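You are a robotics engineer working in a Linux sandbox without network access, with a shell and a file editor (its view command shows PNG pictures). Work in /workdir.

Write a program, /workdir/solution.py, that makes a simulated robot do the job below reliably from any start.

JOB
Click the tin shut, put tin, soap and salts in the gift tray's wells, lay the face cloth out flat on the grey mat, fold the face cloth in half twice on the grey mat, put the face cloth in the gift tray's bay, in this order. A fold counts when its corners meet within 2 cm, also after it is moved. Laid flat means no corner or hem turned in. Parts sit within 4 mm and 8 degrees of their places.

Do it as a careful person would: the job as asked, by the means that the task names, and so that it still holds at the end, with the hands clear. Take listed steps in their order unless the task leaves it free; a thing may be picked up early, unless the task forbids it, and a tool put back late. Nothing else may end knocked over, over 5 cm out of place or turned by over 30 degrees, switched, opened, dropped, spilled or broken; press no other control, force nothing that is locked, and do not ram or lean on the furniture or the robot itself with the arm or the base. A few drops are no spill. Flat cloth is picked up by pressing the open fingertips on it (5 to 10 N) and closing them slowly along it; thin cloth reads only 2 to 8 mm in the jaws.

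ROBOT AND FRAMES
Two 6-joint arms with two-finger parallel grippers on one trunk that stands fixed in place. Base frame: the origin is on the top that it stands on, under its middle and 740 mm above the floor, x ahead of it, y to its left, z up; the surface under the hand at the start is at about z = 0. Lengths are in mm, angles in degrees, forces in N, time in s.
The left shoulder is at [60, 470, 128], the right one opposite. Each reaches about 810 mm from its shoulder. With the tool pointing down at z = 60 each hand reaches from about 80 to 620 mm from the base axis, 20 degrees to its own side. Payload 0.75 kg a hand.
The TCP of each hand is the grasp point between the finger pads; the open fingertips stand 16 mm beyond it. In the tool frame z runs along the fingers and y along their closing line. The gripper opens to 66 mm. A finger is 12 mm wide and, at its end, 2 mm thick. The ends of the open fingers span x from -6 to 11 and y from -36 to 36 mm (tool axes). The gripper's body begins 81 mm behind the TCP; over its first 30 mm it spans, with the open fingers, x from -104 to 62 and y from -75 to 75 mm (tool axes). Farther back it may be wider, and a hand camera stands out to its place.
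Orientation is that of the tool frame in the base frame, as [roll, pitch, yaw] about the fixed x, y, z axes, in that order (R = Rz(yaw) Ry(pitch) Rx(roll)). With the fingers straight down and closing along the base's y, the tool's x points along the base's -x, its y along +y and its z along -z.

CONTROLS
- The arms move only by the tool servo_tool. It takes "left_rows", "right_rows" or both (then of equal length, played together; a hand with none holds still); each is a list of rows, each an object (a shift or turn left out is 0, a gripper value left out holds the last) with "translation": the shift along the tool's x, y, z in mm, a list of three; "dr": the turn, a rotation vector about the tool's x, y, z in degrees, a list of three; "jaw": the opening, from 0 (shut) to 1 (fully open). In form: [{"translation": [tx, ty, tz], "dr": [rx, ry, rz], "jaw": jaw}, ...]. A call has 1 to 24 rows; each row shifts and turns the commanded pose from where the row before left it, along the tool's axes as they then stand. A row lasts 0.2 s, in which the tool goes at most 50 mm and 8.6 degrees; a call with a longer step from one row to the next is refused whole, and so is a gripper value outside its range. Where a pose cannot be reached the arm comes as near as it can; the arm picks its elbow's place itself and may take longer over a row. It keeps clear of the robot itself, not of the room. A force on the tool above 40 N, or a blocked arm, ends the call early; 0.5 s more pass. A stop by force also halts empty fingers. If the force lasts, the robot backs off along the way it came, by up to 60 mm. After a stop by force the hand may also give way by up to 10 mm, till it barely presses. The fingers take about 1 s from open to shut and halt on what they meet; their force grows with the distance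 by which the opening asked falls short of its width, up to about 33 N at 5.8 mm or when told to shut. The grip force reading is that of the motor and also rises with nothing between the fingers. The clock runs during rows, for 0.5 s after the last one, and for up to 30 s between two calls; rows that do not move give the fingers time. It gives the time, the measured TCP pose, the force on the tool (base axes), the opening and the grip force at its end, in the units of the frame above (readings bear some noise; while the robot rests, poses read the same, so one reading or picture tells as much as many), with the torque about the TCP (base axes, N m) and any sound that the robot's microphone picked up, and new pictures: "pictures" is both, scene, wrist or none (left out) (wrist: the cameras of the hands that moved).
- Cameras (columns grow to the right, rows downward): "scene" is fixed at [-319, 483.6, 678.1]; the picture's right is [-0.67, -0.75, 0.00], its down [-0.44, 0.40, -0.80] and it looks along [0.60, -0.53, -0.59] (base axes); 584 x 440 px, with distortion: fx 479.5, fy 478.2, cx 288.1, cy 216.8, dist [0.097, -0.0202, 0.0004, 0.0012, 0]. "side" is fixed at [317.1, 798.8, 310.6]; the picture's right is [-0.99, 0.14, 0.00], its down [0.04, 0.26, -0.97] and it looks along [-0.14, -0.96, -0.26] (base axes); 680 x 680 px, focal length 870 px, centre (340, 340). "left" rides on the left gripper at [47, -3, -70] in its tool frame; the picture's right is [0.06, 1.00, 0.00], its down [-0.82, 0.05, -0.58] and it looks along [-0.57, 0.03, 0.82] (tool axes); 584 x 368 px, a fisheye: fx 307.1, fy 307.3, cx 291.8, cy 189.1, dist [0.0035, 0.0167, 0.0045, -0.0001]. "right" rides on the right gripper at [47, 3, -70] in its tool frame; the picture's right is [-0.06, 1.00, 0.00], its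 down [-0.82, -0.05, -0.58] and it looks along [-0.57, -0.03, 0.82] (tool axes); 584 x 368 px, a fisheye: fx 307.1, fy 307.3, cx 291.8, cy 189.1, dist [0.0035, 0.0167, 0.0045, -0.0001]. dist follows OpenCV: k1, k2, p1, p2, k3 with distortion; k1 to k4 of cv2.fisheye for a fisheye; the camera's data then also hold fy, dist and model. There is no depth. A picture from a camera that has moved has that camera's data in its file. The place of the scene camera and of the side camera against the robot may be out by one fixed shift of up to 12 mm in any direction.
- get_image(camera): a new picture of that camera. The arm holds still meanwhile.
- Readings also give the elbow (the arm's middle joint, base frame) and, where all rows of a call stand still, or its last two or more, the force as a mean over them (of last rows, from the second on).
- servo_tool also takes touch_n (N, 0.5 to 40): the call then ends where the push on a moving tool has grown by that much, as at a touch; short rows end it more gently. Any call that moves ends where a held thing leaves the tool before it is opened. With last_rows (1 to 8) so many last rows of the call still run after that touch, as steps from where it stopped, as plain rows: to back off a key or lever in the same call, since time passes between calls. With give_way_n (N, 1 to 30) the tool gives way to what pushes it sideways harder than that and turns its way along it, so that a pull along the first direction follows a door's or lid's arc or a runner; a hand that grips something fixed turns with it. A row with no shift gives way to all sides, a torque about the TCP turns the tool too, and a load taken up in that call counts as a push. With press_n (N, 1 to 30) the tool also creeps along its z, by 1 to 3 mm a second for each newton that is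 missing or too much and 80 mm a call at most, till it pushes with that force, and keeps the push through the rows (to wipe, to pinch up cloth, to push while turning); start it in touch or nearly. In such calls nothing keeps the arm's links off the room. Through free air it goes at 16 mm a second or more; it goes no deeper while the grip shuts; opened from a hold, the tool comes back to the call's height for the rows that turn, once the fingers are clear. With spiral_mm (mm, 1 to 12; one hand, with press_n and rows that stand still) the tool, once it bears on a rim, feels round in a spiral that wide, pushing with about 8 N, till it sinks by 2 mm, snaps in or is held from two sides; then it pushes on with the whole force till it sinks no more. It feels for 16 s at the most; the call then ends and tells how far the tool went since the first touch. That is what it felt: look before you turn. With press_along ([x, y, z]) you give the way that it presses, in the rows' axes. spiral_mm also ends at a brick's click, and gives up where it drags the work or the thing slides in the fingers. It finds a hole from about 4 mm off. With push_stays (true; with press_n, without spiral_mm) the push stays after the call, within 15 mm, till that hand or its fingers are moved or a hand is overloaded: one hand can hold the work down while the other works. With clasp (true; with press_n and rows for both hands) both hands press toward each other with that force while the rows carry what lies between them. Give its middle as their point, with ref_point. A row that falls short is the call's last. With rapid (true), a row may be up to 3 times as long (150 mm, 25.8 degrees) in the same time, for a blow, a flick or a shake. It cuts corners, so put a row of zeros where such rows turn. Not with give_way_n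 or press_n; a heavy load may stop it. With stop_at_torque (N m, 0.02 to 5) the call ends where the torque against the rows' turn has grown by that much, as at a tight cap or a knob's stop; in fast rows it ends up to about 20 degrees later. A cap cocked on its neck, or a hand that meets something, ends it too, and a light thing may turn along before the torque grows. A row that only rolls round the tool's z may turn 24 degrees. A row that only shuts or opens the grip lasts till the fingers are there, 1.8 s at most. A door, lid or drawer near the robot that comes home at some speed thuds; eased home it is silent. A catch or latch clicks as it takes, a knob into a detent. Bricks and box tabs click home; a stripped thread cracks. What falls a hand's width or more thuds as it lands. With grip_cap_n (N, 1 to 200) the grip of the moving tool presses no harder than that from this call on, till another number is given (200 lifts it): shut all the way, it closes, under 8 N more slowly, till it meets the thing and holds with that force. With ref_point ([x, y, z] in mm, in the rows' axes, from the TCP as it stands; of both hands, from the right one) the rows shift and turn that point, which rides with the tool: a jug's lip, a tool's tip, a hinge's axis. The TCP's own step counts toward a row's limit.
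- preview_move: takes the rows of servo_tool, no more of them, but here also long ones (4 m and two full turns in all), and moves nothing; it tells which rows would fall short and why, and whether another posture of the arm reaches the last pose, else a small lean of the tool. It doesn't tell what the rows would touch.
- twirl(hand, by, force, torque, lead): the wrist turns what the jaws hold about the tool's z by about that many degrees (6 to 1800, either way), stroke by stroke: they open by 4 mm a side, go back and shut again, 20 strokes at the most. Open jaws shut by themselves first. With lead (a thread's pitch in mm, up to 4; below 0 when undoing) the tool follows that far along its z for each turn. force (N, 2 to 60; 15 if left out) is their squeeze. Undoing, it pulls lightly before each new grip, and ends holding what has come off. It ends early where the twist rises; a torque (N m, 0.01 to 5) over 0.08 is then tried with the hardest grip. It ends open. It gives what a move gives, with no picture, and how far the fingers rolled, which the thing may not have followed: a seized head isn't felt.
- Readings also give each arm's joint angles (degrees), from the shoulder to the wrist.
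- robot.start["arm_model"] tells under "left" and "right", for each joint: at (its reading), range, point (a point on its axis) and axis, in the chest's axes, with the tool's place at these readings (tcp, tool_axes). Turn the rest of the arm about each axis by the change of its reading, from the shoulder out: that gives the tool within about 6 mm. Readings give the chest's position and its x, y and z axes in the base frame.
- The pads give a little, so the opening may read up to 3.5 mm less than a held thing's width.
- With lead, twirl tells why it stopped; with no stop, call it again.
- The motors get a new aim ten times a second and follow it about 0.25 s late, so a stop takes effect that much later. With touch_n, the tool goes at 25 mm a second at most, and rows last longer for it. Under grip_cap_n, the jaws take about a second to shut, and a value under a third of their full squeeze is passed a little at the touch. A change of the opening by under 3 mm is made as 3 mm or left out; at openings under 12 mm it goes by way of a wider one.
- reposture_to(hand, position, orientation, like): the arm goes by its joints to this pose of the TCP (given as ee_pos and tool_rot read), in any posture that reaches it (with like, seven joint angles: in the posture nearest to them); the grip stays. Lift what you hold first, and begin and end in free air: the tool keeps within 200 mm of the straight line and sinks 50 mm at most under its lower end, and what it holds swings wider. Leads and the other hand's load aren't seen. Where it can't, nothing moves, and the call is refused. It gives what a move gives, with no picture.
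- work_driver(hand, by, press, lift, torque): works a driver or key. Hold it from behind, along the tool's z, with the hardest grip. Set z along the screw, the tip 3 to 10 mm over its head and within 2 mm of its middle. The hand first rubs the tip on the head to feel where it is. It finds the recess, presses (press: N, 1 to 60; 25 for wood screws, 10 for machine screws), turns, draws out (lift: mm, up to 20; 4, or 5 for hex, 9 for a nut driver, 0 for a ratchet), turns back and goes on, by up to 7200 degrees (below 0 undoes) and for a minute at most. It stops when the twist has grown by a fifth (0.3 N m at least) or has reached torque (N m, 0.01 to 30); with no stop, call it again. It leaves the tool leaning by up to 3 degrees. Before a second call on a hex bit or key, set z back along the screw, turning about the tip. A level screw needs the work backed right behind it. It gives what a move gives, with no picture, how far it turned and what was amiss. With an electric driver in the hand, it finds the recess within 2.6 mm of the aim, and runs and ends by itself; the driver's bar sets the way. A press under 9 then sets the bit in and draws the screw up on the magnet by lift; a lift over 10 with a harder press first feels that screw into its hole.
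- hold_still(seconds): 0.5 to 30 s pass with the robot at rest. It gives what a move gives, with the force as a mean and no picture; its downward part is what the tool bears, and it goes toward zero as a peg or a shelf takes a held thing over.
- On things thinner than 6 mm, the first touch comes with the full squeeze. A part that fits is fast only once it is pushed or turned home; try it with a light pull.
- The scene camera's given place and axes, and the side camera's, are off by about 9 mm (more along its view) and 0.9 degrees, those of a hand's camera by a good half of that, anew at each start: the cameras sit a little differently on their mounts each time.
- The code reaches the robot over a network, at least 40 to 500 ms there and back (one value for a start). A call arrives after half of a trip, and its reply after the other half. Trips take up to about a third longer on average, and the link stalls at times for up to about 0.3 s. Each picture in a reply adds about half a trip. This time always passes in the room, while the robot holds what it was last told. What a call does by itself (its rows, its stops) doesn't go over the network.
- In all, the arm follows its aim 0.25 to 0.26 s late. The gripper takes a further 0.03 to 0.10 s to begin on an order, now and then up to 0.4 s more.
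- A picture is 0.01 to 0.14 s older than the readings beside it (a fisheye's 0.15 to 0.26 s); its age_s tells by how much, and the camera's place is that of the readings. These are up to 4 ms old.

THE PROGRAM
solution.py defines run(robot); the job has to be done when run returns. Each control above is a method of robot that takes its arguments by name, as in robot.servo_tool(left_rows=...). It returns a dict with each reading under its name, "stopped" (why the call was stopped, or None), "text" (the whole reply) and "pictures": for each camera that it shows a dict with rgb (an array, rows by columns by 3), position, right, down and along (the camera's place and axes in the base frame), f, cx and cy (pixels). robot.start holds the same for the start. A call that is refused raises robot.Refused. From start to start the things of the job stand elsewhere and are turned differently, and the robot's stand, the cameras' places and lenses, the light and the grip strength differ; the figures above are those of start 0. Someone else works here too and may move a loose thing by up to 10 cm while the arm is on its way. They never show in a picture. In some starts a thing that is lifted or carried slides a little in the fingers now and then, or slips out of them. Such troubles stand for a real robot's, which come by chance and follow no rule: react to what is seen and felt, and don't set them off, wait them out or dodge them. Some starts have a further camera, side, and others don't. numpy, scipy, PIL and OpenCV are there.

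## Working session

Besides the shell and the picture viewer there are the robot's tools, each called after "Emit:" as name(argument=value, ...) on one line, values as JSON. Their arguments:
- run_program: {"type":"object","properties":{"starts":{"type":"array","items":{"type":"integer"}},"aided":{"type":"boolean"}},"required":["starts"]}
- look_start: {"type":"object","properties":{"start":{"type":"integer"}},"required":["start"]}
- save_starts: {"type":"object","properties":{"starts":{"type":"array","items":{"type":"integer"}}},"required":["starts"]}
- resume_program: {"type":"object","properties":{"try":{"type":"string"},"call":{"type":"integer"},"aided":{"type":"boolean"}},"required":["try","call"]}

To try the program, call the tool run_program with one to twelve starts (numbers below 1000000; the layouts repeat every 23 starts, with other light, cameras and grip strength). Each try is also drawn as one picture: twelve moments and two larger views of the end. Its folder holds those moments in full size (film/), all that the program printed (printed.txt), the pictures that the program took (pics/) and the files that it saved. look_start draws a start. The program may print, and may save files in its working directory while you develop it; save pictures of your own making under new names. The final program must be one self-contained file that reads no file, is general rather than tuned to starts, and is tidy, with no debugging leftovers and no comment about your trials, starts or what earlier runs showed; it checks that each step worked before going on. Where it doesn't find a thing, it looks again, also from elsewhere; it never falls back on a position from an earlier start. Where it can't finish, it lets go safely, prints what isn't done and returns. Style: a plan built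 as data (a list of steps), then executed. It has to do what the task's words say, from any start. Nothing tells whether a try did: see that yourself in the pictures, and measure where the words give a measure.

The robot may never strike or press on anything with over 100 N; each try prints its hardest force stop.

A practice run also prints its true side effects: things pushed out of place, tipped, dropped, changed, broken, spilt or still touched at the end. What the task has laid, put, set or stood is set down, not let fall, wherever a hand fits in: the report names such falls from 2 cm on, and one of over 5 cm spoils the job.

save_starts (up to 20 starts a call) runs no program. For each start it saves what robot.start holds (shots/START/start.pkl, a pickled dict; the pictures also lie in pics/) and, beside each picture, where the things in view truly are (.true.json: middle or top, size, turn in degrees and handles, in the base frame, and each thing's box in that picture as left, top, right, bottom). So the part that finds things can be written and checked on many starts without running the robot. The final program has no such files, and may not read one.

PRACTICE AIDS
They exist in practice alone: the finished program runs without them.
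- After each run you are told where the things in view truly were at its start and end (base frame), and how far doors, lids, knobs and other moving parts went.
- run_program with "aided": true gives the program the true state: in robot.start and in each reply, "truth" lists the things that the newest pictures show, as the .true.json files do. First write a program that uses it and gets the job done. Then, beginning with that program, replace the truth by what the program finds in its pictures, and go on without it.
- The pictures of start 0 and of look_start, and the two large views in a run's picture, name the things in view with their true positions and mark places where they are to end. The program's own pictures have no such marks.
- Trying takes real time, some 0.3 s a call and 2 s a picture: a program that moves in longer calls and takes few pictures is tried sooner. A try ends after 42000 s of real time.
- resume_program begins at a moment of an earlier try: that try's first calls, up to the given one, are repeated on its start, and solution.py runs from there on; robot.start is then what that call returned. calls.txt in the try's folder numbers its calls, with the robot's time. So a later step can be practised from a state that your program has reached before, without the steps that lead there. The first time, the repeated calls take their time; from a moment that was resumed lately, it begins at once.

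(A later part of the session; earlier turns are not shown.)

View /workdir/tmp/m2.png

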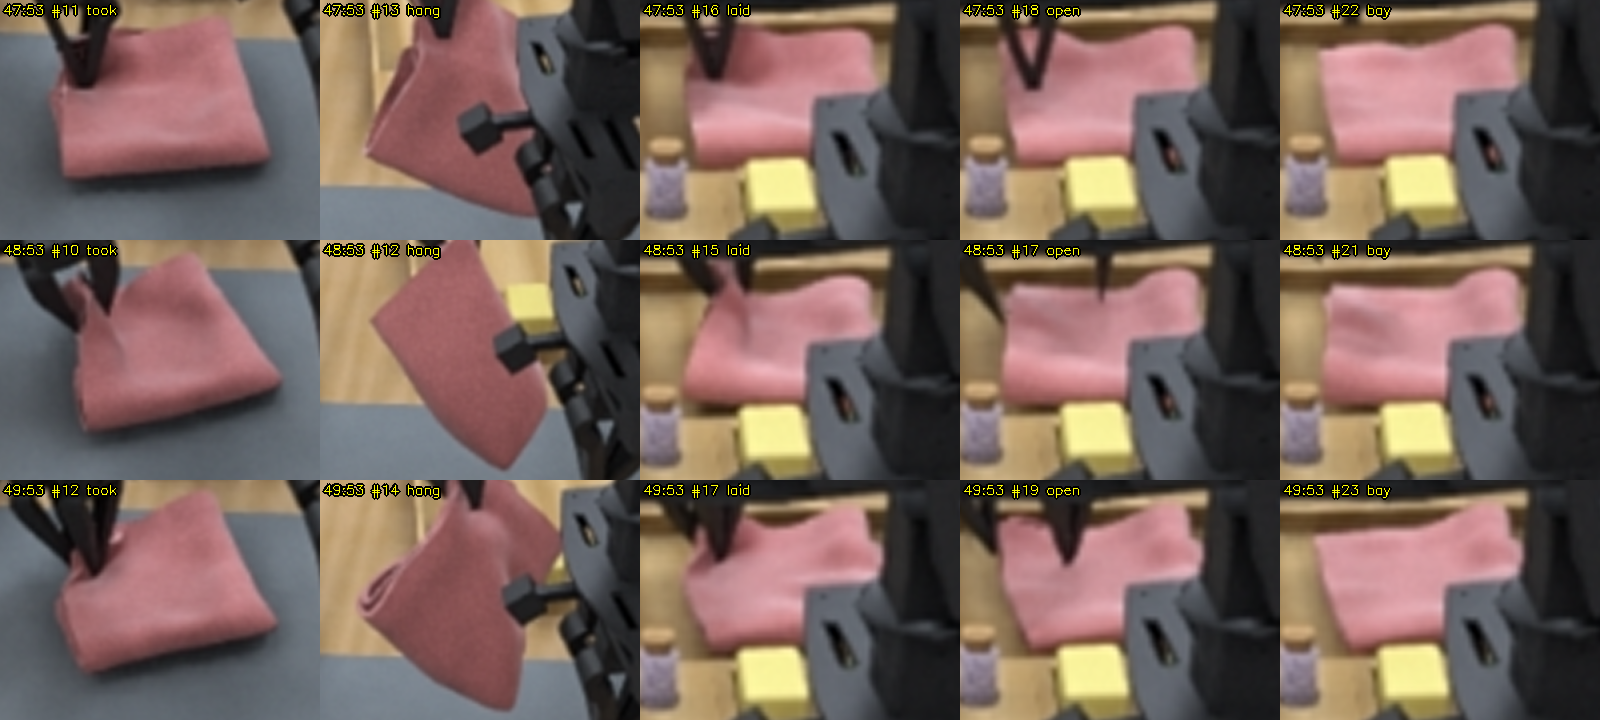

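View /workdir/tmp/m1.png

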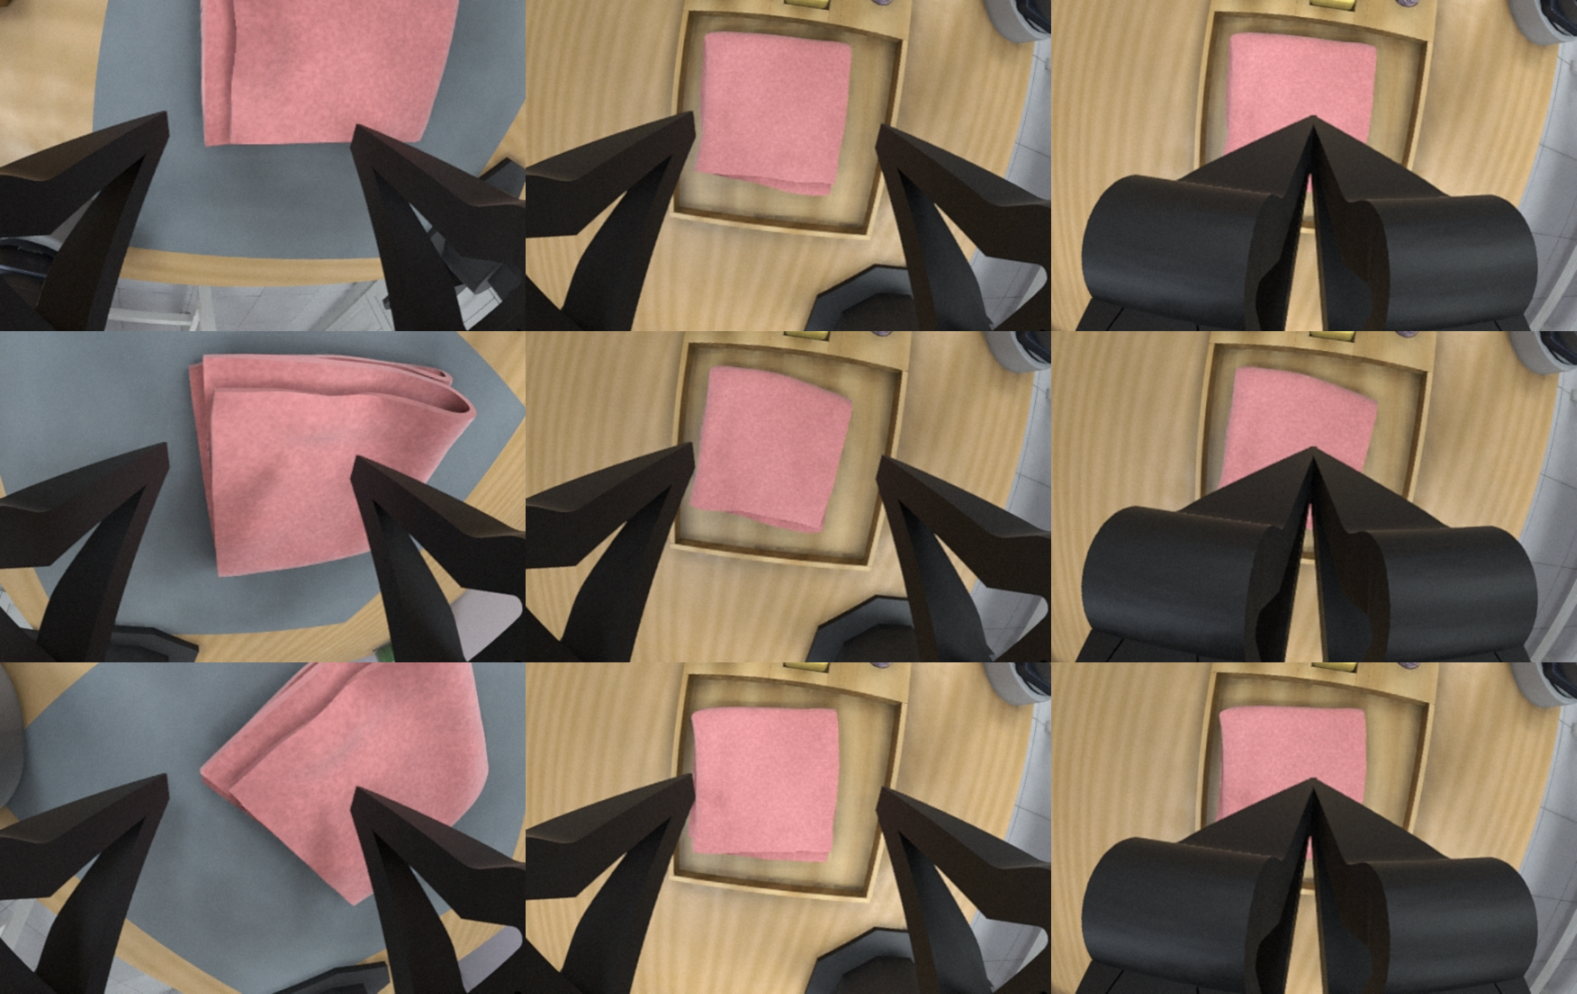

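```bash
cd /workdir; cat src/g_packer.py
```

```text
# ---------------------------------------------------------------- handling tin, lid, soap and salts

class Hold:
    """A part in the jaws: its frame in the tool's, and how the camera saw it when it was taken."""

    def __init__(self, part, local, seen):
        self.part, self.local, self.seen = part, local, seen

    def pose(self, foot, yaw):
        """The hand's pose that has the part's foot at this point."""
        pose = stance(foot, foot[2], yaw)
        pose[:3] += foot - (tool_frame(pose) @ self.local)[:3, 3]
        return pose


class Packer:
    """The left hand's work with the small parts."""

    VIEWS = ((270, 60, -5), (270, -60, -5), (330, 150, -15), (330, -130, -15), (400, 0, -25), (400, 120, -30))

    def __init__(self, world):
        self.world, self.rig, self.arm = world, world.rig, world.rig.left
        self.places = {}
        self.seated = set()

    # ------------------------------------------------------------ seeing

    def ground(self, point):
        """The height of what a part would stand on at a point; None far from the tray."""
        local = carry(inverse(self.world.tray), raised(point, 0))
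        if outside_box(local, (0, 0), TRAY_SIZE) > 0:
            return 0.0 if norm(local) < 350 and norm(point[:2]) > 65 else None
        return BAY_FLOOR if outside_box(local, BAY_CENTRE, BAY_SIZE) < 0 else TRAY_TOP

    def well(self, part):
        centre, depth = WELLS[part]
        return self.world.tray @ flat_frame(*centre, 0, TRAY_TOP - depth)

    def picture(self, hold=None, search=False):
        """The newest picture; the tray's place is brought up to date from it."""
        camera = self.world.camera(self.arm)
        places = dict(self.places)
        if hold:
            places[hold.part] = self.arm.true_tool() @ hold.local
        hidden = sum(cover(camera, carry(place, part.bulk)) for part, place in places.items()) > 0
        self.tray_seen = self.world.follow_tray(camera, hidden, search)
        self.places.update({part: self.well(part) for part in self.seated})
        return camera

    def spot(self, part, camera, hold=None):
        """Update a part's place from a picture; False if it does not show."""
        view = PartView(part, camera)
        if hold:
            view.clear &= ~ndimage.binary_dilation(hold.part.colour(camera.rgb) > 0.3, iterations=3)
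        place, score = view.near(self.places[part]) if part in self.places else (None, 0.0)
        if score < 0.8:
            place, score = max((place, score), view.search(self.ground), key=lambda fit: fit[1])
        print("   spot", part.name, "%.2f" % score, None if place is None else carry(inverse(self.world.tray), place[:3, 3]))  # DEBUG
        if score > 0.55:
            self.places[part] = place
        return score > 0.55

    def find(self, *parts):
        """Look over the tray, from further places if need be, till all these parts have shown."""
        missing = set(parts)
        for distance, twist, tilt in self.VIEWS:
            if self.world.look(self.arm, carry(self.world.tray, raised(BAY_CENTRE, 0)), distance, twist, tilt):
                camera = self.picture(search=True)
                for part in (set(self.places) | missing) - self.seated:
                    if self.tray_seen and self.spot(part, camera):
                        missing.discard(part)
                if self.tray_seen and not missing:
                    return
        raise Trouble(" and ".join(part.name for part in missing) + " could not be found")

    def in_jaws(self, part, local):
        """Where the newest picture shows the held part in the tool's frame, or None."""
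        camera = Camera(self.rig.reply["pictures"][self.arm.side])
        camera.place = self.arm.mount
        seen, score = PartView(part, camera).near(local, rises=True)
        print("   in jaws", "%.2f" % score, seen[:3, 3] - local[:3, 3], self.arm.gap)  # DEBUG
        return seen if score > 0.5 and self.arm.gap > part.width - 6 else None

    # ------------------------------------------------------------ planning

    def finger_room(self, part, pose, opening):
        """How far the opened fingers stay from the other parts and from the tray's walls."""
        fingers = pose[:2] + np.outer([-1, 1], across(heading(pose[3]))) * (opening / 2 + 3)
        room = [norm(fingers - place[:2, 3]).min() - other.radius - 6 - 0.3 * (place[2, 3] + other.height - pose[2])
                for other, place in self.places.items()
                if other is not part and place[2, 3] + other.height > pose[2] - 3
                and norm(place[:2, 3] - pose[:2]) > 15]
        if pose[2] < TRAY_TOP + 1.5:
            local = carry(inverse(self.world.tray), raised(fingers, 0))
            walls = np.maximum(-outside_box(local, BAY_CENTRE, BAY_SIZE), outside_box(local, (0, 0), TRAY_SIZE))
            room.append(walls.min() - 7)
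        return min(room + [10.0])

    def best_stance(self, part, place, opening, goal=None):
        """The hand's pose for a part at `place` that also suits `goal`; a round part is not turned on the way."""
        goal = place if goal is None else goal
        spin = 0 if part.round else wrap(bearing(goal[:, 1]) - bearing(place[:, 1]), 180)
        over_walls = np.clip(TRAY_TOP + 2 - place[2, 3], part.grip_height, max(part.height - 8, part.grip_height))
        choices = []
        for more in range(0, 360, 15 if part.round else 180):
            yaw = self.arm.facing(place[:2, 3], bearing(place[:, 1]) + more)
            for height in {part.grip_height, over_walls}:
                first, last = (stance(spot[:2, 3], spot[2, 3] + height, yaw + turned)
                               for spot, turned in ((place, 0), (goal, spin)))
                room = min(self.finger_room(part, first, opening), self.finger_room(part, last, part.width + 12))
                choices.append((abs(yaw + spin / 2 - self.arm.outward(first)) / 60 + height / 4 - room, first, last))
        for _, first, last in sorted(choices, key=lambda choice: choice[0]):
            if self.world.can_stand(self.arm, first, 20) and self.world.can_stand(self.arm, last, 20):
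                return first
        if goal is place:
            raise Trouble(part.name + " is out of reach")
        return self.best_stance(part, place, opening)

    def route(self, hold, start, end):
        """A path of poses that keeps the held part and the fingers clear of the other parts."""
        foot = min((tool_frame(pose) @ hold.local)[2, 3] for pose in (start, end))
        tall = [(other, place) for other, place in self.places.items() if place[2, 3] + other.height > foot - 4]
        reach = max(hold.part.radius, hold.part.width / 2 + 12) + 5
        for side in sorted(range(-120, 121, 20), key=abs):
            middle = shifted((start + end) / 2, across(unit(end[:2] - start[:2])) * side)
            if self.world.can_stand(self.arm, middle) and all(
                    distance_to_leg(place[:2, 3], a[:2], b[:2]) > other.radius + reach
                    for other, place in tall for a, b in ((start, middle), (middle, end))):
                return [start, middle, end]
        rise = max([place[2, 3] + other.height + 8 - foot for other, place in tall] + [0])
        return [shifted(start, up=rise), shifted(end, up=rise), end]

    def free_spot(self, part):
        """The place in the bay that is farthest from its walls and from the other parts."""
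        def room(place):
            walls = -outside_box(carry(inverse(self.world.tray), place[:3, 3]), BAY_CENTRE, BAY_SIZE)
            return min([walls] + [norm(other[:2, 3] - place[:2, 3]) - 30
                                  for key, other in self.places.items() if key is not part])
        return max((self.world.tray @ flat_frame(BAY_CENTRE[0] + x, BAY_CENTRE[1] + y, 0, BAY_FLOOR)
                    for x in range(-50, 51, 25) for y in range(-50, 51, 25)), key=room)

    # ------------------------------------------------------------ acting

    def rise(self, jaw=None):
        pose = self.arm.goal
        self.rig.go(self.arm, shifted(pose, up=max(95 - pose[2], 30)), speed=120, jaw=jaw)

    def pick(self, part, goal=None):
        """Take a part after two close looks at it; None if it is not where it was or is not held."""
        arm, opening = self.arm, min(part.width + 20, FULL_GAP)
        grasp = self.best_stance(part, self.places[part], opening, goal)
        top = self.places[part][2, 3] + part.height
        hover = shifted(grasp, heading(grasp[3]) * (-35 if part is SALTS else 0), max(85, top + 25) - grasp[2])
        self.world.travel(arm, hover, height=95, jaw=FULL_GAP, rest=2, pictures="wrist")
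        for close in (False, True):
            before = self.places[part]
            if not self.spot(part, self.picture()) or norm((self.places[part] - before)[:2, 3]) > (4 if close else 15):
                self.rise()
                return None
            place = self.places[part]
            grasp[:2] = place[:2, 3]
            if not part.round:
                grasp[3] += wrap(bearing(place[:, 1]) - grasp[3], 180)
            if not close:
                self.rig.go(arm, shifted(grasp, up=top + 9 - grasp[2]), speed=90, rest=2, pictures="wrist")
        self.rig.lower(arm, grasp, (10, 4.5, 0), jaw=opening)
        self.rig.stay([arm], 3, jaw=0, pictures="wrist")
        local = inverse(arm.true_tool()) @ flat_frame(*place[:2, 3], arm.pose()[3] + 90, place[2, 3])
        local[1, 3] = 0
        seen = self.in_jaws(part, local)
        if seen is None:
            self.let_go(part)
            return None
        del self.places[part]
        return Hold(part, local, seen)

    def let_go(self, part):
        self.rig.stay([self.arm], jaw=min(part.width + 12, FULL_GAP))
        self.rise()

    def bring(self, hold, place, rim, aside=0.0):
        """Carry the held part over `place`, or `aside` of it, a little above `rim`; False if it is lost."""
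        arm, part, now = self.arm, hold.part, self.arm.goal
        yaw = now[3] + (0 if part.round else wrap(bearing(place[:, 1]) - now[3], 180))
        seated = hold.pose(place[:3, 3], yaw)
        if not self.world.can_stand(arm, seated) or self.finger_room(part, seated, part.width + 12) < 0:
            yaw = self.best_stance(part, place, part.width + 12)[3]
        point = place[:2, 3] + heading(yaw) * aside
        tops = [other[2, 3] + key.height - 6 for key, other in self.places.items()
                if aside and norm(other[:2, 3] - point) < key.radius + part.radius + 15]
        end = hold.pose(raised(point, max(rim, TRAY_TOP, *tops) + 14), yaw)
        start = shifted(now, up=max(end[2] - now[2], 0))
        return self.rig.go(arm, start, *self.route(hold, start, end), speed=90, rest=2, pictures="wrist")

    def slide(self, hold):
        """Allow for what the part has slid in the jaws; how far it slid, or None if it is gone."""
        seen = self.in_jaws(hold.part, hold.seen) if self.arm.side in self.rig.reply["pictures"] else None
        if seen is None:
            return None
        slid = (seen - hold.seen)[:3, 3] * [1, 0, 1]
        if norm(slid) > 1.2:
            hold.local, hold.seen = frame(slid) @ hold.local, seen
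        return norm(slid)

    def feel_in(self, hold, place, rim):
        """Lower the part into a seat, circling lightly on its rim; True if it got down to `place`."""
        arm = self.arm
        yaw = arm.goal[3] + (0 if hold.part.round else wrap(bearing(place[:, 1]) - arm.goal[3], 180))
        mouth, depth = hold.pose(raised(place[:2, 3], rim), yaw), rim - place[2, 3]
        circles = [shifted(mouth, heading(45 * k) * (1.2 + 0.11 * k), -2 - 0.09 * k) for k in range(16)]
        if not (self.rig.lower(arm, mouth, (9.5, 5.5, 2)) and self.rig.play(
                {arm: [mouth] + [shifted(mouth, up=-2)] * 2 + circles + [shifted(mouth, up=-5)] * 3})):
            return False
        print("   felt", arm.pose() - mouth, arm.force)  # DEBUG
        if arm.pose()[2] > mouth[2] - 2.2:
            return False
        mouth[:2] = (mouth[:2] + arm.pose()[:2]) / 2
        self.rig.lower(arm, mouth, (-depth,))
        print("   down", arm.pose() - mouth, arm.force)  # DEBUG
        return arm.pose()[2] < mouth[2] - depth + 2.5

    def set_down(self, hold):
        """Put the held part back on the bay's floor."""
        place = self.free_spot(hold.part)
        if self.bring(hold, place, TRAY_TOP) and self.slide(hold) is not None:
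            self.rig.lower(self.arm, hold.pose(place[:3, 3], self.arm.goal[3]), (6, -1))
        self.places[hold.part] = place
        self.let_go(hold.part)

    def seat(self, part):
        """The frame that a part is to get to, and the height of the rim round it."""
        if part is LID:
            tin = self.places[TIN]
            return tin @ frame([0, 0, TIN.height - 6.5]), tin[2, 3] + TIN.height
        return self.well(part), TRAY_TOP

    def deliver(self, part):
        """Carry a part into its seat, which is looked at once more on the way, and let it go."""
        hold = self.pick(part, self.seat(part)[0])
        if hold is None:
            return False
        touched = False
        for _ in range(4):
            place, rim = self.seat(part)
            self.bring(hold, place, rim, 40 if part is LID else 0)
            slid = self.slide(hold)
            if slid is None:
                self.rise(jaw=FULL_GAP)
                return False
            camera = self.picture(hold, search=True)
            if not (self.spot(TIN, camera, hold) if part is LID else self.tray_seen) or (touched and slid > 2.5):
                break
            if norm((self.seat(part)[0] - place)[:2, 3]) > 10:
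                continue
            place, rim = self.seat(part)
            if part is LID and not (self.bring(hold, place, rim) and self.slide(hold) is not None):
                continue
            if self.feel_in(hold, place, rim):
                self.let_go(part)
                return True
            touched = True
        self.set_down(hold)
        return False

    # ------------------------------------------------------------ the steps

    def press_lid(self):
        """Press the lid home with shut fingers, harder till it snaps."""
        arm, place = self.arm, self.places[SHUT_TIN]
        touch = stance(place[:2, 3], place[2, 3] + SHUT_TIN.height + 2, arm.goal[3])
        self.world.travel(arm, shifted(touch, up=25), jaw=0, rest=4)
        self.rig.lower(arm, touch, (8, 2))
        snaps = self.rig.snaps
        for force in (14, 30):
            if self.rig.snaps == snaps:
                self.rig.stay([arm], 12, press_n=force)
        self.rise()

    def shut_tin(self):
        self.find(TIN, LID, SOAP, SALTS)
        for _ in range(5):
            snaps = self.rig.snaps
            if self.deliver(LID):
                self.places[SHUT_TIN] = self.places.pop(TIN)
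                if self.rig.snaps == snaps:
                    self.press_lid()
                if self.rig.snaps > snaps:
                    return
                self.places[TIN] = self.places.pop(SHUT_TIN)
                self.places[LID] = self.places[TIN] @ frame([0, 0, TIN.height - 4])
                hold = self.pick(LID)
                if hold:
                    self.set_down(hold)
            self.find(TIN, LID)
        raise Trouble("the tin did not click shut")

    def sits_in_well(self, part):
        """Whether a close look shows the part down in its well."""
        for _ in range(2):
            pose = self.best_stance(part, self.well(part), 0)
            self.world.travel(self.arm, stance(pose[:2] - heading(pose[3]) * 30, 100, pose[3]), height=100,
                              jaw=FULL_GAP, rest=2, pictures="wrist")
            before = self.world.tray
            camera = self.picture(search=True)
            if norm((self.world.tray - before)[:2, 3]) < 10:
                break
        place, score = PartView(part.sunk(WELLS[part][1]), camera).near(self.well(part), rises=True)
        off = inverse(self.well(part)) @ place
        print("!  sits", part.name, "%.2f" % score, off[:3, 3], "%.1f" % bearing(off[:, 0]))  # DEBUG
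        return score > 0.55 and norm(off[:2, 3]) < 5 and off[2, 3] < 0.65 * WELLS[part][1]

    def find_tray(self):
        for distance, twist, tilt in self.VIEWS:
            if self.world.look(self.arm, self.world.tray[:2, 3], distance + 40, twist, tilt):
                self.picture(search=True)
                if self.tray_seen:
                    return
        raise Trouble("the gift tray could not be found")

    def wall_grip(self, shift):
        """A pose astride the bay's wall, as nearly in line with the tray's middle and the shift as may be."""
        tray, half = self.world.tray, np.array(TRAY_SIZE) / 2 - 3
        spots = [((side * half[0], y), 90) for side in (-1, 1) for y in range(-115, 11, 25)]
        spots += [((x, -half[1]), 0) for x in range(-75, 76, 25)]
        spots = [(carry(tray, raised(local, 0))[:2], bearing(tray[:, 0]) + yaw) for local, yaw in spots]
        for point, yaw in sorted(spots, key=lambda spot: abs((spot[0] - tray[:2, 3]) @ across(shift))):
            pose = stance(point, BAY_FLOOR + 7, self.arm.facing(point, yaw, 180))
            if all(self.world.can_stand(self.arm, shifted(pose, share * shift), 30) for share in (0, 1)):
                return pose
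        raise Trouble("the gift tray's wall is out of reach")

    def slide_tray(self, point):
        """Slide the tray by its wall till its middle is at that point."""
        for _ in range(4):
            self.find_tray()
            shift = point - self.world.tray[:2, 3]
            print("!  tray off", shift, "%.1f" % bearing(self.world.tray[:, 0]))  # DEBUG
            if norm(shift) < 8:
                return
            pose = self.wall_grip(shift)
            self.world.travel(self.arm, shifted(pose, up=45), jaw=26, rest=3)
            if self.rig.lower(self.arm, pose, (18, 0)):
                self.rig.stay([self.arm], 3, jaw=0)
                if self.arm.gap > 2 and self.rig.go(self.arm, shifted(pose, shift), speed=50):
                    self.world.places[TRAY] = frame(raised(shift, 0)) @ self.world.tray
                self.rig.stay([self.arm], 2, jaw=24)
            self.rise()
        raise Trouble("the gift tray would not slide")

    def fill_well(self, part):
        for attempt in range(5):
            if attempt or part not in self.places:
                self.find(part)
            if self.deliver(part):
                self.places[part] = self.well(part)
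                if self.sits_in_well(part):
                    self.seated.add(part)
                    return
            print("! again", part.name)  # DEBUG
        raise Trouble(part.name + " did not go into the well")
```

```bash
cd /workdir; cat src/f_parts_view.py; cut -c1-200 runs/042_start46/trace.txt | grep -v adjust | tail -60
```

```text
# ---------------------------------------------------------------- tin, lid, soap and salts in pictures

def tints(rgb, blur=0.9):
    """Redness, blueness and brightness (logarithmic) against the wood in the picture."""
    red, green, blue = np.moveaxis(np.log(cv2.GaussianBlur(rgb.astype(np.float32), (0, 0), blur) + 8), -1, 0)
    channels = np.array([red - green, blue - green, green])
    wood = (channels[1] < -0.17) & (channels[0] > 0.05) & (green > 4.2)
    return channels - (np.median(channels[:, wood], 1) if wood.sum() > 500 else np.array([0.18, -0.35, 5.2]))[:, None, None]


def ramp(values, low, high):
    return np.clip((values - low) / (high - low), 0, 1)


def is_teal(rgb):
    red, _, _ = tints(rgb)
    return ramp(-red, 0.1, 0.8)


def is_yellow(rgb):
    """In glare, yellow and wood look nearly alike; there the brighter passes for yellow, with less weight."""
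    red, blue, light = tints(rgb)
    yellow = ramp(-red - 0.25 * blue - 0.7 * np.maximum(blue, 0), 0.02, 0.14)
    yellow *= ramp(red, -0.45, -0.3) * ramp(light, -0.9, -0.6)
    red, green, blue = np.moveaxis(cv2.GaussianBlur(rgb.astype(np.float32), (0, 0), 0.9) + 1, -1, 0)
    glare = ramp(green / red, 0.95, 0.975) * ramp(green, 225, 235) * ramp(-blue / green, -0.97, -0.93)
    return np.maximum(yellow * (1 - 0.35 * glare), 0.65 * glare)


def is_scrub(rgb):
    red, blue, _ = tints(rgb)
    light = cv2.medianBlur(tints(rgb)[2].astype(np.float32), 5)
    return ramp(blue, 0.02, 0.26) * ramp(light, -0.15, 0.02) * ramp(-red, -0.15, -0.05) * ramp(red, -0.45, -0.3)


def is_lilac(rgb):
    red, blue, light = tints(rgb)
    return ramp(blue, 0.04, 0.38) * ramp(red, -0.19, -0.13) * ramp(-red, -0.2, -0.1) * ramp(light, -1.2, -0.9)


def cylinder(radius, bottom, top, taper=0.0):
    return np.vstack([raised(ring_edge((0, 0), r, r / 8), z) for r, z in ((radius - taper, bottom), (radius, top))])


def rounded_box(size, radius):
    ways = unit(np.array([way for way in np.ndindex(5, 5, 5) if max(way) == 4 or min(way) == 0]) - 2.0)
    inner = np.asarray(size) / 2 - radius
    corners = np.vstack([ways[(ways * signs >= 0).all(1)] * radius + inner * signs
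                         for signs in 2 * np.array(list(np.ndindex(2, 2, 2))) - 1])
    return corners + [0, 0, size[2] / 2]


class Part:
    """A small thing of one colour. Its frame stands on the middle of its foot; the jaws take it across x."""

    def __init__(self, name, size, grip_height, solid, colour, cap=None):
        self.name, self.grip_height, self.solid, self.colour, self.cap = name, grip_height, solid, colour, cap
        self.width, self.length, self.height = size
        self.round = self.width == self.length
        self.radius = self.width / 2 if self.round else math.hypot(self.width, self.length) / 2
        self.bulk = cylinder(self.radius, 0, self.height) if self.round else solid

    def sunk(self, depth):
        """What shows of the part when it stands in a well."""
        part = copy.copy(self)
        part.solid = np.maximum(self.solid, [-np.inf, -np.inf, depth])
        return part


class PartView:
    """One part's colour in one picture. Fits come with a score from 0 to 1."""

    def __init__(self, part, camera):
        self.part, self.camera = part, camera
        signal = part.colour(camera.rgb).astype(np.float32)
        self.mask = signal > 0.5
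        self.falling = cv2.GaussianBlur(-60 * signal, (0, 0), 0.8)
        self.clear = clear_mask(camera.rgb, 2, self.mask)

    def uncapped(self, place):
        return self.clear if self.part.cap is None else self.clear & ~cover(self.camera, carry(place, self.part.cap))

    def rim(self, place):
        """Points of the solid on its outline in the picture, with the outward normals there."""
        pixels = self.camera.pixels(carry(place, self.part.solid))
        order = cv2.convexHull(pixels.astype(np.float32), returnPoints=False)[:, 0]
        order = np.r_[order, order[0]]
        sides = np.diff(pixels[order], axis=0)
        along = np.r_[0, np.cumsum(norm(sides))]
        marks = (np.arange(90) + 0.5) * along[-1] / 90
        points = np.stack([np.interp(marks, along, values) for values in self.part.solid[order].T], -1)
        return points, -across(unit(sides))[np.searchsorted(along, marks) - 1]

    def score(self, place):
        inside, clear = cover(self.camera, carry(place, self.part.solid)), self.uncapped(place)
        around = ndimage.binary_dilation(inside, iterations=max(3, round(0.12 * math.sqrt(inside.sum())))) & ~inside
        if (inside & clear).sum() < 0.2 * max(inside.sum(), 300) or not (around & clear).any():
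            return 0.0
        return float(self.mask[inside & clear].mean() - self.mask[around & clear].mean())

    def refine(self, place, rises=False, reach=24):
        """Slide and turn the part on its foot, and raise it if allowed, till its outline fits."""
        slack = np.array([30, 30, 0.01 if self.part.round else 30, 30 if rises else 0.01])
        values = np.zeros(4)

        def pixels(points, values):
            return self.camera.pixels(carry(place @ flat_frame(*values), points))

        for span in [span for span in (24, 12, 8, 5, 3, 2) if span <= reach]:
            points, normals = self.rim(place @ flat_frame(*values))
            found, weights = feel_edges(self.falling, self.uncapped(place @ flat_frame(*values)),
                                        pixels(points, values), normals, span)
            values = least_squares(lambda v: np.r_[weights * ((pixels(points, v) - found) * normals).sum(1), v / slack],
                                   values, loss="cauchy", f_scale=span / 4, max_nfev=12).x
        place = place @ flat_frame(*values)
        return place, self.score(place)

    def near(self, place, rises=False):
        return max((self.refine(place, rises, reach) for reach in (8, 24)), key=lambda fit: fit[1])

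    def search(self, ground):
        """The best fit anywhere; `ground` gives the height to stand on at a point, or None."""
        labels, _ = ndimage.label(ndimage.binary_opening(self.mask & self.clear, np.ones((3, 3))))
        fits = [(None, 0.0)]
        for label in np.argsort(-np.bincount(labels.ravel())[1:])[:10]:
            pixels, z = np.argwhere(labels == label + 1)[:, ::-1], BAY_FLOOR
            for _ in range(2):
                if z is not None:
                    points = self.camera.on_plane(pixels, z + self.part.solid[:, 2].mean())[:, :2]
                    z = ground(points.mean(0))
            if z is None:
                continue
            _, (first, second), angle = cv2.minAreaRect(points.astype(np.float32))
            place = flat_frame(*points.mean(0), angle + 90 * (first > second), z)
            if 0.2 < len(pixels) / max(cover(self.camera, carry(place, self.part.solid)).sum(), 100) < 1.8:
                fits.append(self.near(place))
        return max(fits, key=lambda fit: fit[1])


LID = Part("the lid", (52, 52, 12.5), 1.8, cylinder(25.3, 0, 12.3, 0.8), is_teal)
TIN = Part("the open tin", (50, 50, 34), 16, cylinder(23.5, 33, 33.1), is_scrub)
SHUT_TIN = Part("the tin", (52, 52, 38.5), 17, cylinder(25.3, 26.2, 38.5, 0.8), is_teal)
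SOAP = Part("the soap", (40, 60, 28), 14, rounded_box((40, 60, 28), 4), is_yellow)
SALTS = Part("the salts", (25, 25, 62), 25, cylinder(12.5, 0, 52), is_lilac, cylinder(12.5, 51, 63))
WELLS = {SHUT_TIN: (TIN_WELL, 12.0), SOAP: (SOAP_WELL, 10.0), SALTS: (SALTS_WELL, 18.0)}
   spot the open tin 0.98 [-48.1  10.4   6. ]
#105 t291.1 w1001 L [317.9 133.3  67.1] F[ 0. -1.  3.] g50.8/33 ['left'] 
   in jaws 0.98 [-0.  -0.  -0.1] 50.8
#106 t292.5 w1005 L [318.  133.7  63.1] F[ 0. -0.  3.] g50.8/32  
#107 t293.6 w1010 L [317.6 133.9  58.9] F[-0.  0.  3.] g50.8/33  
#108 t294.8 w1013 L [318.4 133.4  55.8] F[1. 0. 6.] g50.8/32  
#109 t300.0 w1039 L [319.3 132.4  53.8] F[ 3. -4.  7.] g50.8/33  
   felt [ 1.4 -1.8  0.4 -0.2  0.4 -0.1] [ 3.  -3.8  6.8]
#110 t302.8 w1052 L [351.6 114.   82.8] F[-6.  6. -1.] g50.8/32 ['left'] 
   in jaws 0.82 [-2.6 -0.8  7.7] 50.8
   tray 81 0.66 [-0.1  0.1]
   spot the open tin 0.97 [-47.9  10.    6. ]
#111 t307.3 w1071 L [237.7 189.7  66.5] F[-0.  2. 17.] g50.4/31 ['left'] 
   in jaws 0.90 [  1.8   0.  -14. ] 50.4
#112 t309.3 w1081 L [234.5 187.7  22.2] F[-2.  5. 32.] g34.8/33  
#113 t310.4 w1087 L [234.6 187.7  22.3] F[-1.  2. -0.] g34.8/33  stops so far: 1, the hardest at 63 N | stopped in row 2 (left hand): the force on the tool passed its limit at 63 N (the readings are f
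#114 t311.8 w1095 L [236.3 188.8  22.6] F[ 2. -1.  2.] g63.6/0  stops so far: 1, the hardest at 63 N
#115 t313.5 w1099 L [233.4 184.8 113. ] F[ 0. -2. -5.] g63.8/0  stops so far: 1, the hardest at 63 N
#116 t316.1 w1107 L [229.4 195.  174.1] F[ 1. -2. -4.] g63.8/0 ['left'] stops so far: 1, the hardest at 63 N
   tray 281 0.96 [ 0.1 -0.4]
   spot the open tin 0.60 [-45.8   4.5   6. ]
   spot the soap 0.89 [ 47.8 -83.    6. ]
   spot the salts 0.72 [-308.7  139.2   -0. ]
   spot the lid 0.33 [39.9  1.4  6. ]
#117 t321.6 w1121 L [322.9 273.5 172.2] F[-5.  4. -1.] g63.8/0 ['left'] stops so far: 1, the hardest at 63 N
   tray 282 0.82 [0.4 0.6]
   spot the open tin 0.85 [-49.4  10.4   6. ]
   spot the soap 0.94 [ 48.1 -81.3   6. ]
   spot the salts 0.52 [-40.8  24.9   6. ]
   spot the lid 0.41 [48.3 41.5  6. ]
#118 t327.8 w1136 L [315.9 187.2 223.1] F[-2.  1. -0.] g63.8/0  stops so far: 1, the hardest at 63 N
#119 t330.8 w1146 L [308.5 153.7 241.8] F[-4.  4. -2.] g63.8/0 ['left'] stops so far: 1, the hardest at 63 N
   tray 310 0.92 [ 0.2 -0.8]
   spot the open tin 0.94 [-48.1   9.2   6. ]
   spot the soap 0.84 [ 48.7 -83.    6. ]
   spot the salts 0.00 [-309.3  139.3   -0. ]
   spot the lid 0.39 [61.1 11.6  6. ]
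#120 t336.8 w1160 L [337.9 178.6 242.6] F[-1.  1.  0.] g63.8/0  stops so far: 1, the hardest at 63 N
#121 t341.6 w1170 L [352.3 208.6 238.8] F[ 6. -6.  2.] g63.8/0 ['left'] stops so far: 1, the hardest at 63 N
   tray 278 0.93 [-0.2  0.5]
   spot the open tin 0.93 [-48.   10.6   6. ]
   spot the soap 0.87 [ 49.1 -82.    6. ]
   spot the salts 0.33 [-51.3   9.6   6. ]
   spot the lid 0.40 [62.1 25.8  6. ]
#122 t345.8 w1181 L [306.6 223.8 316.1] F[-4.  5. -5.] g63.8/0 ['left'] stops so far: 1, the hardest at 63 N
   tray 370 0.97 [ 0.3 -0. ]
   spot the open tin 0.95 [-48.5  10.4   6. ]
   spot the soap 0.95 [ 48.7 -81.8   6. ]
   spot the salts 0.00 [-317.6  155.3    0. ]
   spot the lid 0.46 [48.3 28.4  6. ]
#123 t351.9 w1195 L [303.2 220.3 318.4] F[ 7. -4.  4.] g63.8/0  stops so far: 1, the hardest at 63 N
#124 t353.7 w1200 L [299.7 218.7 317.3] F[ 8. -5.  4.] g63.8/0 ['left'] stops so far: 1, the hardest at 63 N
   tray 365 0.96 [-0.  -0.6]
   spot the open tin 0.95 [-48.4   9.7   6. ]
   spot the soap 0.95 [ 48.7 -82.    6. ]
   spot the salts 0.00 [-309.4  139.6   -0. ]
   spot the lid 0.47 [49.3 22.3  6. ]
! trouble the lid could not be found
#125 t355.3 w1204 R [ 266.2 -424.1  233.1] F[-3. -0. -1.] g66.0/0  stops so far: 1, the hardest at 63 N
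#126 t359.3 w1215 L [272.5 417.8 236.6] F[ 5. -1.  2.] g63.8/0  stops so far: 1, the hardest at 63 N
```

```bash
cd /workdir; cut -c1-170 runs/042_start46/trace.txt | grep -v adjust | head -190 | tail -175 | grep -v "^   tray" | cut -c1-130 | head -150
```

```text
#15 t64.4 w161 R [ 265.  -423.8  237.1] F[5. 1. 2.] g66.0/0  
#16 t70.0 w177 L [210.2 104.4 278.9] F[-2.  5. -4.] g66.0/0  
#17 t72.3 w184 L [197.4  26.4 295.1] F[-1.  7. -4.] g66.0/0 ['left'] 
#18 t78.9 w203 L [148.1  21.7 219.4] F[-0.  1.  2.] g66.0/0 ['left'] 
#19 t83.9 w216 L [229.2 196.3 172.2] F[ 4. -5. -1.] g66.0/0 ['left'] 
   spot the soap 0.95 [ 48.  -82.8   6. ]
   spot the salts 0.67 [-51.4   0.9   6. ]
   spot the open tin 0.55 [-47.8   6.4   6. ]
   spot the lid 0.94 [-48.1 -85.    6. ]
#20 t89.3 w232 L [322.2 272.8 172.8] F[-4.  3. -2.] g66.0/0 ['left'] 
   spot the soap 0.94 [ 48.1 -81.4   6. ]
   spot the salts 0.91 [50.2 15.9  6. ]
   spot the open tin 0.86 [-50.9  12.5   6. ]
   spot the lid 0.97 [-47.9 -84.9   6. ]
#21 t93.8 w245 L [364.5 216.3 101.2] F[ 0. -1.  2.] g66.0/0 ['left'] 
   spot the lid 0.97 [-47.8 -84.8   6. ]
#22 t96.3 w252 L [365.2 215.9  43.5] F[-0. -0.  3.] g66.0/0 ['left'] 
   spot the lid 0.98 [-47.6 -84.2   6. ]
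#23 t97.8 w256 L [366.4 216.   33.1] F[ 1. -1.  4.] g66.0/0  
#24 t99.0 w259 L [366.  216.2  28.6] F[ 1. -1.  3.] g66.0/0  
#25 t100.2 w262 L [366.7 215.5  24.7] F[0. 0. 3.] g66.0/0  
#26 t101.9 w270 L [366.7 215.7  24.4] F[ 1. -1.  7.] g50.6/33 ['left'] 
   in jaws 0.83 [-1.9 -0.6  1.8] 50.6
#27 t105.7 w290 L [345.8 104.1  71.6] F[-5.  8. -0.] g50.6/32 ['left'] 
   in jaws 0.98 [ 3.1  0.6 -3.2] 50.6
   spot the open tin 0.96 [-49.8  11.4   6. ]
#28 t108.5 w303 L [317.4 131.   65.3] F[ 6. -9. -2.] g50.6/33 ['left'] 
   in jaws 0.98 [-0.1 -0.2  0. ] 50.6
#29 t109.9 w308 L [317.7 130.7  65. ] F[ 6. -8. -1.] g50.6/32  
#30 t111.1 w312 L [317.6 131.2  62. ] F[ 2. -2.  3.] g50.6/33  
#31 t112.2 w317 L [317.8 130.4  59.9] F[0. 0. 3.] g50.6/33  
#32 t117.4 w346 L [318.8 129.3  56.1] F[ 2. -4.  8.] g50.6/32  
   felt [ 1.  -1.7  0.8 -0.1  0.3 -0.3] [ 2.1 -3.5  7.7]
#33 t120.0 w360 L [347.  105.5  63.6] F[-4.  7. -1.] g50.6/33 ['left'] 
   in jaws 0.97 [-0.7 -0.1  2.9] 50.6
   spot the open tin 0.96 [-50.2  11.4   6. ]
#34 t124.4 w378 L [373.1 217.4  55.8] F[ 0. -1.  4.] g50.6/34 ['left'] 
   in jaws 0.97 [-0.1 -0.4 -0.5] 50.6
#35 t126.2 w386 L [373.6 217.5  31. ] F[ 0. -1.  2.] g50.6/34  
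#36 t127.3 w391 L [373.4 217.6  26.1] F[-2.  2.  9.] g50.6/33  
#37 t128.9 w397 L [373.4 217.4  26.1] F[-0.  1. -0.] g63.6/0  
#38 t130.7 w402 L [372.1 216.9 105.2] F[ 1. -1. -6.] g63.6/0  
#39 t133.9 w410 L [229.7 193.4 174.4] F[ 5. -6.  1.] g63.6/0 ['left'] 
   spot the open tin 0.53 [-48.    6.9   6. ]
   spot the soap 0.91 [ 47.9 -82.8   6. ]
   spot the salts 0.62 [-51.9   0.3   6. ]
   spot the lid 0.93 [-52.2 -90.6   6. ]
#40 t139.4 w427 L [322.2 274.8 173.7] F[-4.  3. -0.] g63.6/0 ['left'] 
   spot the open tin 0.90 [-51.4  12.5   6. ]
   spot the soap 0.94 [ 48.1 -81.3   6. ]
   spot the salts 0.91 [50.2 16.   6. ]
   spot the lid 0.96 [-52.1 -90.4   6. ]
#41 t143.8 w439 L [371.2 218.6 101.8] F[ 0. -0.  4.] g63.6/0 ['left'] 
   spot the lid 0.98 [-51.9 -90.2   6. ]
#42 t146.1 w445 L [374.1 218.9  43.5] F[-0. -0.  3.] g63.6/0 ['left'] 
   spot the lid 0.98 [-51.9 -89.9   6. ]
#43 t147.6 w448 L [373.7 219.   33.3] F[ 0. -0.  4.] g63.6/0  
#44 t148.7 w451 L [373.  219.8  27.8] F[ 0. -0.  3.] g63.6/0  
#45 t149.9 w454 L [373.  218.9  24. ] F[-0.  0.  4.] g63.6/0  
#46 t151.7 w462 L [372.9 217.6  23.8] F[ 1. -1.  4.] g51.0/33 ['left'] 
   in jaws 0.74 [-2.4 -1.6  2.8] 51.0
#47 t155.5 w477 L [350.6 111.2  69.4] F[-6.  7. -1.] g51.0/33 ['left'] 
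   in jaws 0.98 [ 3.6  1.6 -4.5] 51.0
   spot the open tin 0.96 [-50.3  12.1   6. ]
#48 t158.2 w487 L [320.2 133.2  65.9] F[ 7. -7. -2.] g51.0/33 ['left'] 
   in jaws 0.98 [-0.2 -0.1  0.2] 51.0
#49 t159.6 w491 L [320.1 131.6  62.8] F[ 4. -6. -1.] g51.0/33  
#50 t160.8 w495 L [319.6 131.5  61.1] F[ 1. -1.  3.] g51.0/33  
#51 t161.9 w500 L [320.2 130.6  57.8] F[ 1. -0.  5.] g51.0/32  
#52 t167.1 w525 L [321.5 129.6  52.8] F[ 4. -6.  6.] g51.0/33  
   felt [ 2.1 -1.9 -0.6  0.1  0.3 -0.4] [ 4.  -5.8  6.2]
#53 t169.7 w537 L [350.4 111.4  62. ] F[-6.  6. -2.] g51.0/33 ['left'] 
   in jaws 0.89 [-2.   0.1  4.8] 51.0
   spot the open tin 0.94 [-47.7  11.2   6. ]
#54 t174.2 w554 L [373.3 220.6  56.1] F[ 1. -1.  3.] g51.0/33 ['left'] 
   in jaws 0.90 [ 0.  -0.6 -0.6] 51.0
#55 t175.9 w562 L [374.1 220.1  30.4] F[1. 0. 6.] g51.0/33  
#56 t177.1 w567 L [372.9 220.3  25. ] F[-2.  3.  6.] g51.0/33  
#57 t178.7 w573 L [372.9 220.   24.9] F[-0. -0. -0.] g64.0/0  
#58 t180.4 w578 L [373.3 219.4 106.5] F[ 1. -1. -5.] g64.0/0  
#59 t183.6 w586 L [230.8 194.6 173.3] F[ 5. -6.  1.] g64.0/0 ['left'] 
   spot the open tin 0.57 [-44.7   5.3   6. ]
   spot the soap 0.92 [ 47.9 -83.    6. ]
   spot the salts 0.66 [-48.5   0.8   6. ]
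   spot the lid 0.93 [-49.1 -91.8   6. ]
#60 t187.4 w598 L [369.8 221.7 101.2] F[ 1. -1.  3.] g64.0/0 ['left'] 
   spot the lid 0.97 [-48.9 -91.3   6. ]
#61 t189.7 w605 L [369.9 220.5  45.1] F[ 0. -1.  2.] g64.0/0 ['left'] 
   spot the lid 0.96 [-48.7 -90.8   6. ]
#62 t191.2 w609 L [371.  219.6  34.5] F[ 1. -0.  4.] g64.0/0  
#63 t192.3 w612 L [369.7 220.3  28.3] F[0. 0. 4.] g64.0/0  
#64 t193.5 w615 L [370.  220.1  23.6] F[ 0. -0.  2.] g64.0/0  
#65 t195.3 w623 L [369.8 220.5  23.1] F[-1.  1.  6.] g50.8/34 ['left'] 
   in jaws 0.82 [-2.  -0.6  1.7] 50.8
#66 t199.3 w639 L [340.4 113.4  92.8] F[-5.  5. -0.] g50.8/34 ['left'] 
   in jaws 0.98 [ 3.1  0.5 -3.1] 50.8
   spot the open tin 0.97 [-47.6  10.6   6. ]
#67 t202.5 w654 L [315.2 133.1  67.5] F[ 0. -0.  3.] g50.8/33 ['left'] 
   in jaws 0.98 [-0.  -0.1 -0. ] 50.8
#68 t203.8 w659 L [315.8 133.4  63.7] F[-0. -1.  3.] g50.8/33  
#69 t205.0 w663 L [315.7 132.9  60.4] F[0. 0. 3.] g50.8/33  
#70 t206.2 w668 L [315.7 132.7  55.8] F[ 3. -3.  8.] g50.8/33  
#71 t211.3 w698 L [315.9 131.8  54.4] F[ 3. -5.  6.] g50.8/33  
   felt [ 0.7 -1.5  0.3  0.   0.5 -0.3] [ 2.9 -5.2  6. ]
#72 t214.1 w712 L [341.7 105.2  84.4] F[-6.  7. -1.] g50.8/32 ['left'] 
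   in jaws 0.95 [-1.2  0.   4. ] 50.8
   spot the open tin 0.98 [-47.7   9.7   6. ]
#73 t218.5 w732 L [372.2 218.4  55.5] F[ 1. -1.  4.] g50.8/33 ['left'] 
   in jaws 0.88 [-0.5 -1.2  0.5] 50.8
#74 t220.3 w738 L [372.7 218.6  30.1] F[ 1. -1.  3.] g50.8/33  
#75 t221.4 w743 L [372.6 218.6  25.8] F[-1.  1.  8.] g50.8/33  
#76 t223.4 w751 L [372.5 218.4  25.8] F[-0.  0.  1.] g63.6/0  
#77 t225.2 w754 L [371.7 216.8 106.5] F[ 1. -1. -5.] g63.6/0  
#78 t228.4 w764 L [228.7 192.8 175.3] F[ 3. -6. -0.] g63.6/0 ['left'] 
   spot the open tin 0.62 [-45.2   5.5   6. ]
   spot the soap 0.93 [ 47.9 -82.8   6. ]
   spot the salts 0.54 [-314.9  138.9   -0. ]
   spot the lid 0.94 [-51.3 -91.4   6. ]
#79 t232.3 w777 L [372.  222.3 101.2] F[-0.  0.  4.] g63.6/0 ['left'] 
   spot the lid 0.97 [-51.1 -91.1   6. ]
#80 t234.6 w783 L [372.4 218.5  43.4] F[ 1. -0.  2.] g63.6/0 ['left'] 
   spot the lid 0.96 [-51.  -90.5   6. ]
#81 t236.1 w788 L [373.1 218.2  33.9] F[ 1. -1.  4.] g63.6/0  
#82 t237.2 w791 L [373.1 218.   28.1] F[ 0. -1.  4.] g63.6/0  
#83 t238.4 w795 L [372.5 219.2  22.7] F[ 2. -1.  3.] g63.6/0  
#84 t240.0 w803 L [372.4 219.3  22.6] F[ 1. -1.  5.] g50.8/33 ['left'] 
   in jaws 0.83 [-2.  -0.5  1.6] 50.8
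#85 t244.0 w821 L [340.1 112.1  93.6] F[-5.  6. -1.] g50.8/33 ['left'] 
   in jaws 0.98 [ 3.1  0.5 -3. ] 50.8
   spot the open tin 0.98 [-47.7   9.8   6. ]
#86 t247.1 w834 L [316.5 134.5  68.2] F[ 1. -1.  3.] g50.8/34 ['left'] 
   in jaws 0.98 [-0.1 -0.1  0. ] 50.8
#87 t248.5 w840 L [315.3 133.8  63.4] F[ 0. -1.  2.] g50.8/33  
#88 t249.7 w845 L [315.9 134.3  59. ] F[-1.  0.  2.] g50.8/33  
#89 t250.8 w850 L [316.6 133.   56.5] F[ 0. -0.  7.] g50.8/33  
#90 t256.0 w876 L [317.2 131.8  54.1] F[ 4. -5.  8.] g50.6/33  
   felt [ 1.2 -1.9  0.4  0.1  0.6 -0.4] [ 4.3 -5.4  8.4]
#91 t258.8 w889 L [342.3 105.   83.2] F[-6.  6. -1.] g50.6/32 ['left'] 
   in jaws 0.94 [-1.   0.   3.8] 50.6
   spot the open tin 0.98 [-48.3   9.9   6. ]
#92 t263.2 w909 L [373.  217.9  55.7] F[ 1. -0.  3.] g50.6/33 ['left'] 
   in jaws 0.90 [-0.5 -1.2  0.2] 50.6
#93 t265.0 w915 L [373.4 217.5  29.6] F[ 1. -1.  4.] g50.6/32  
#94 t266.1 w919 L [373.  217.9  24.6] F[-2.  1.  7.] g50.6/33  
#95 t267.7 w926 L [372.9 217.7  24.6] F[-1. -1.  1.] g63.6/0  
#96 t269.5 w929 L [370.7 218.6 107.2] F[ 2. -1. -4.] g63.6/0  
#97 t272.7 w936 L [229.8 194.9 173.4] F[ 4. -6.  1.] g63.6/0 ['left'] 
   spot the open tin 0.56 [-45.8   4.6   6. ]
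   spot the soap 0.93 [ 47.9 -82.9   6. ]
   spot the salts 0.71 [-50.2  -1.4   6. ]
```

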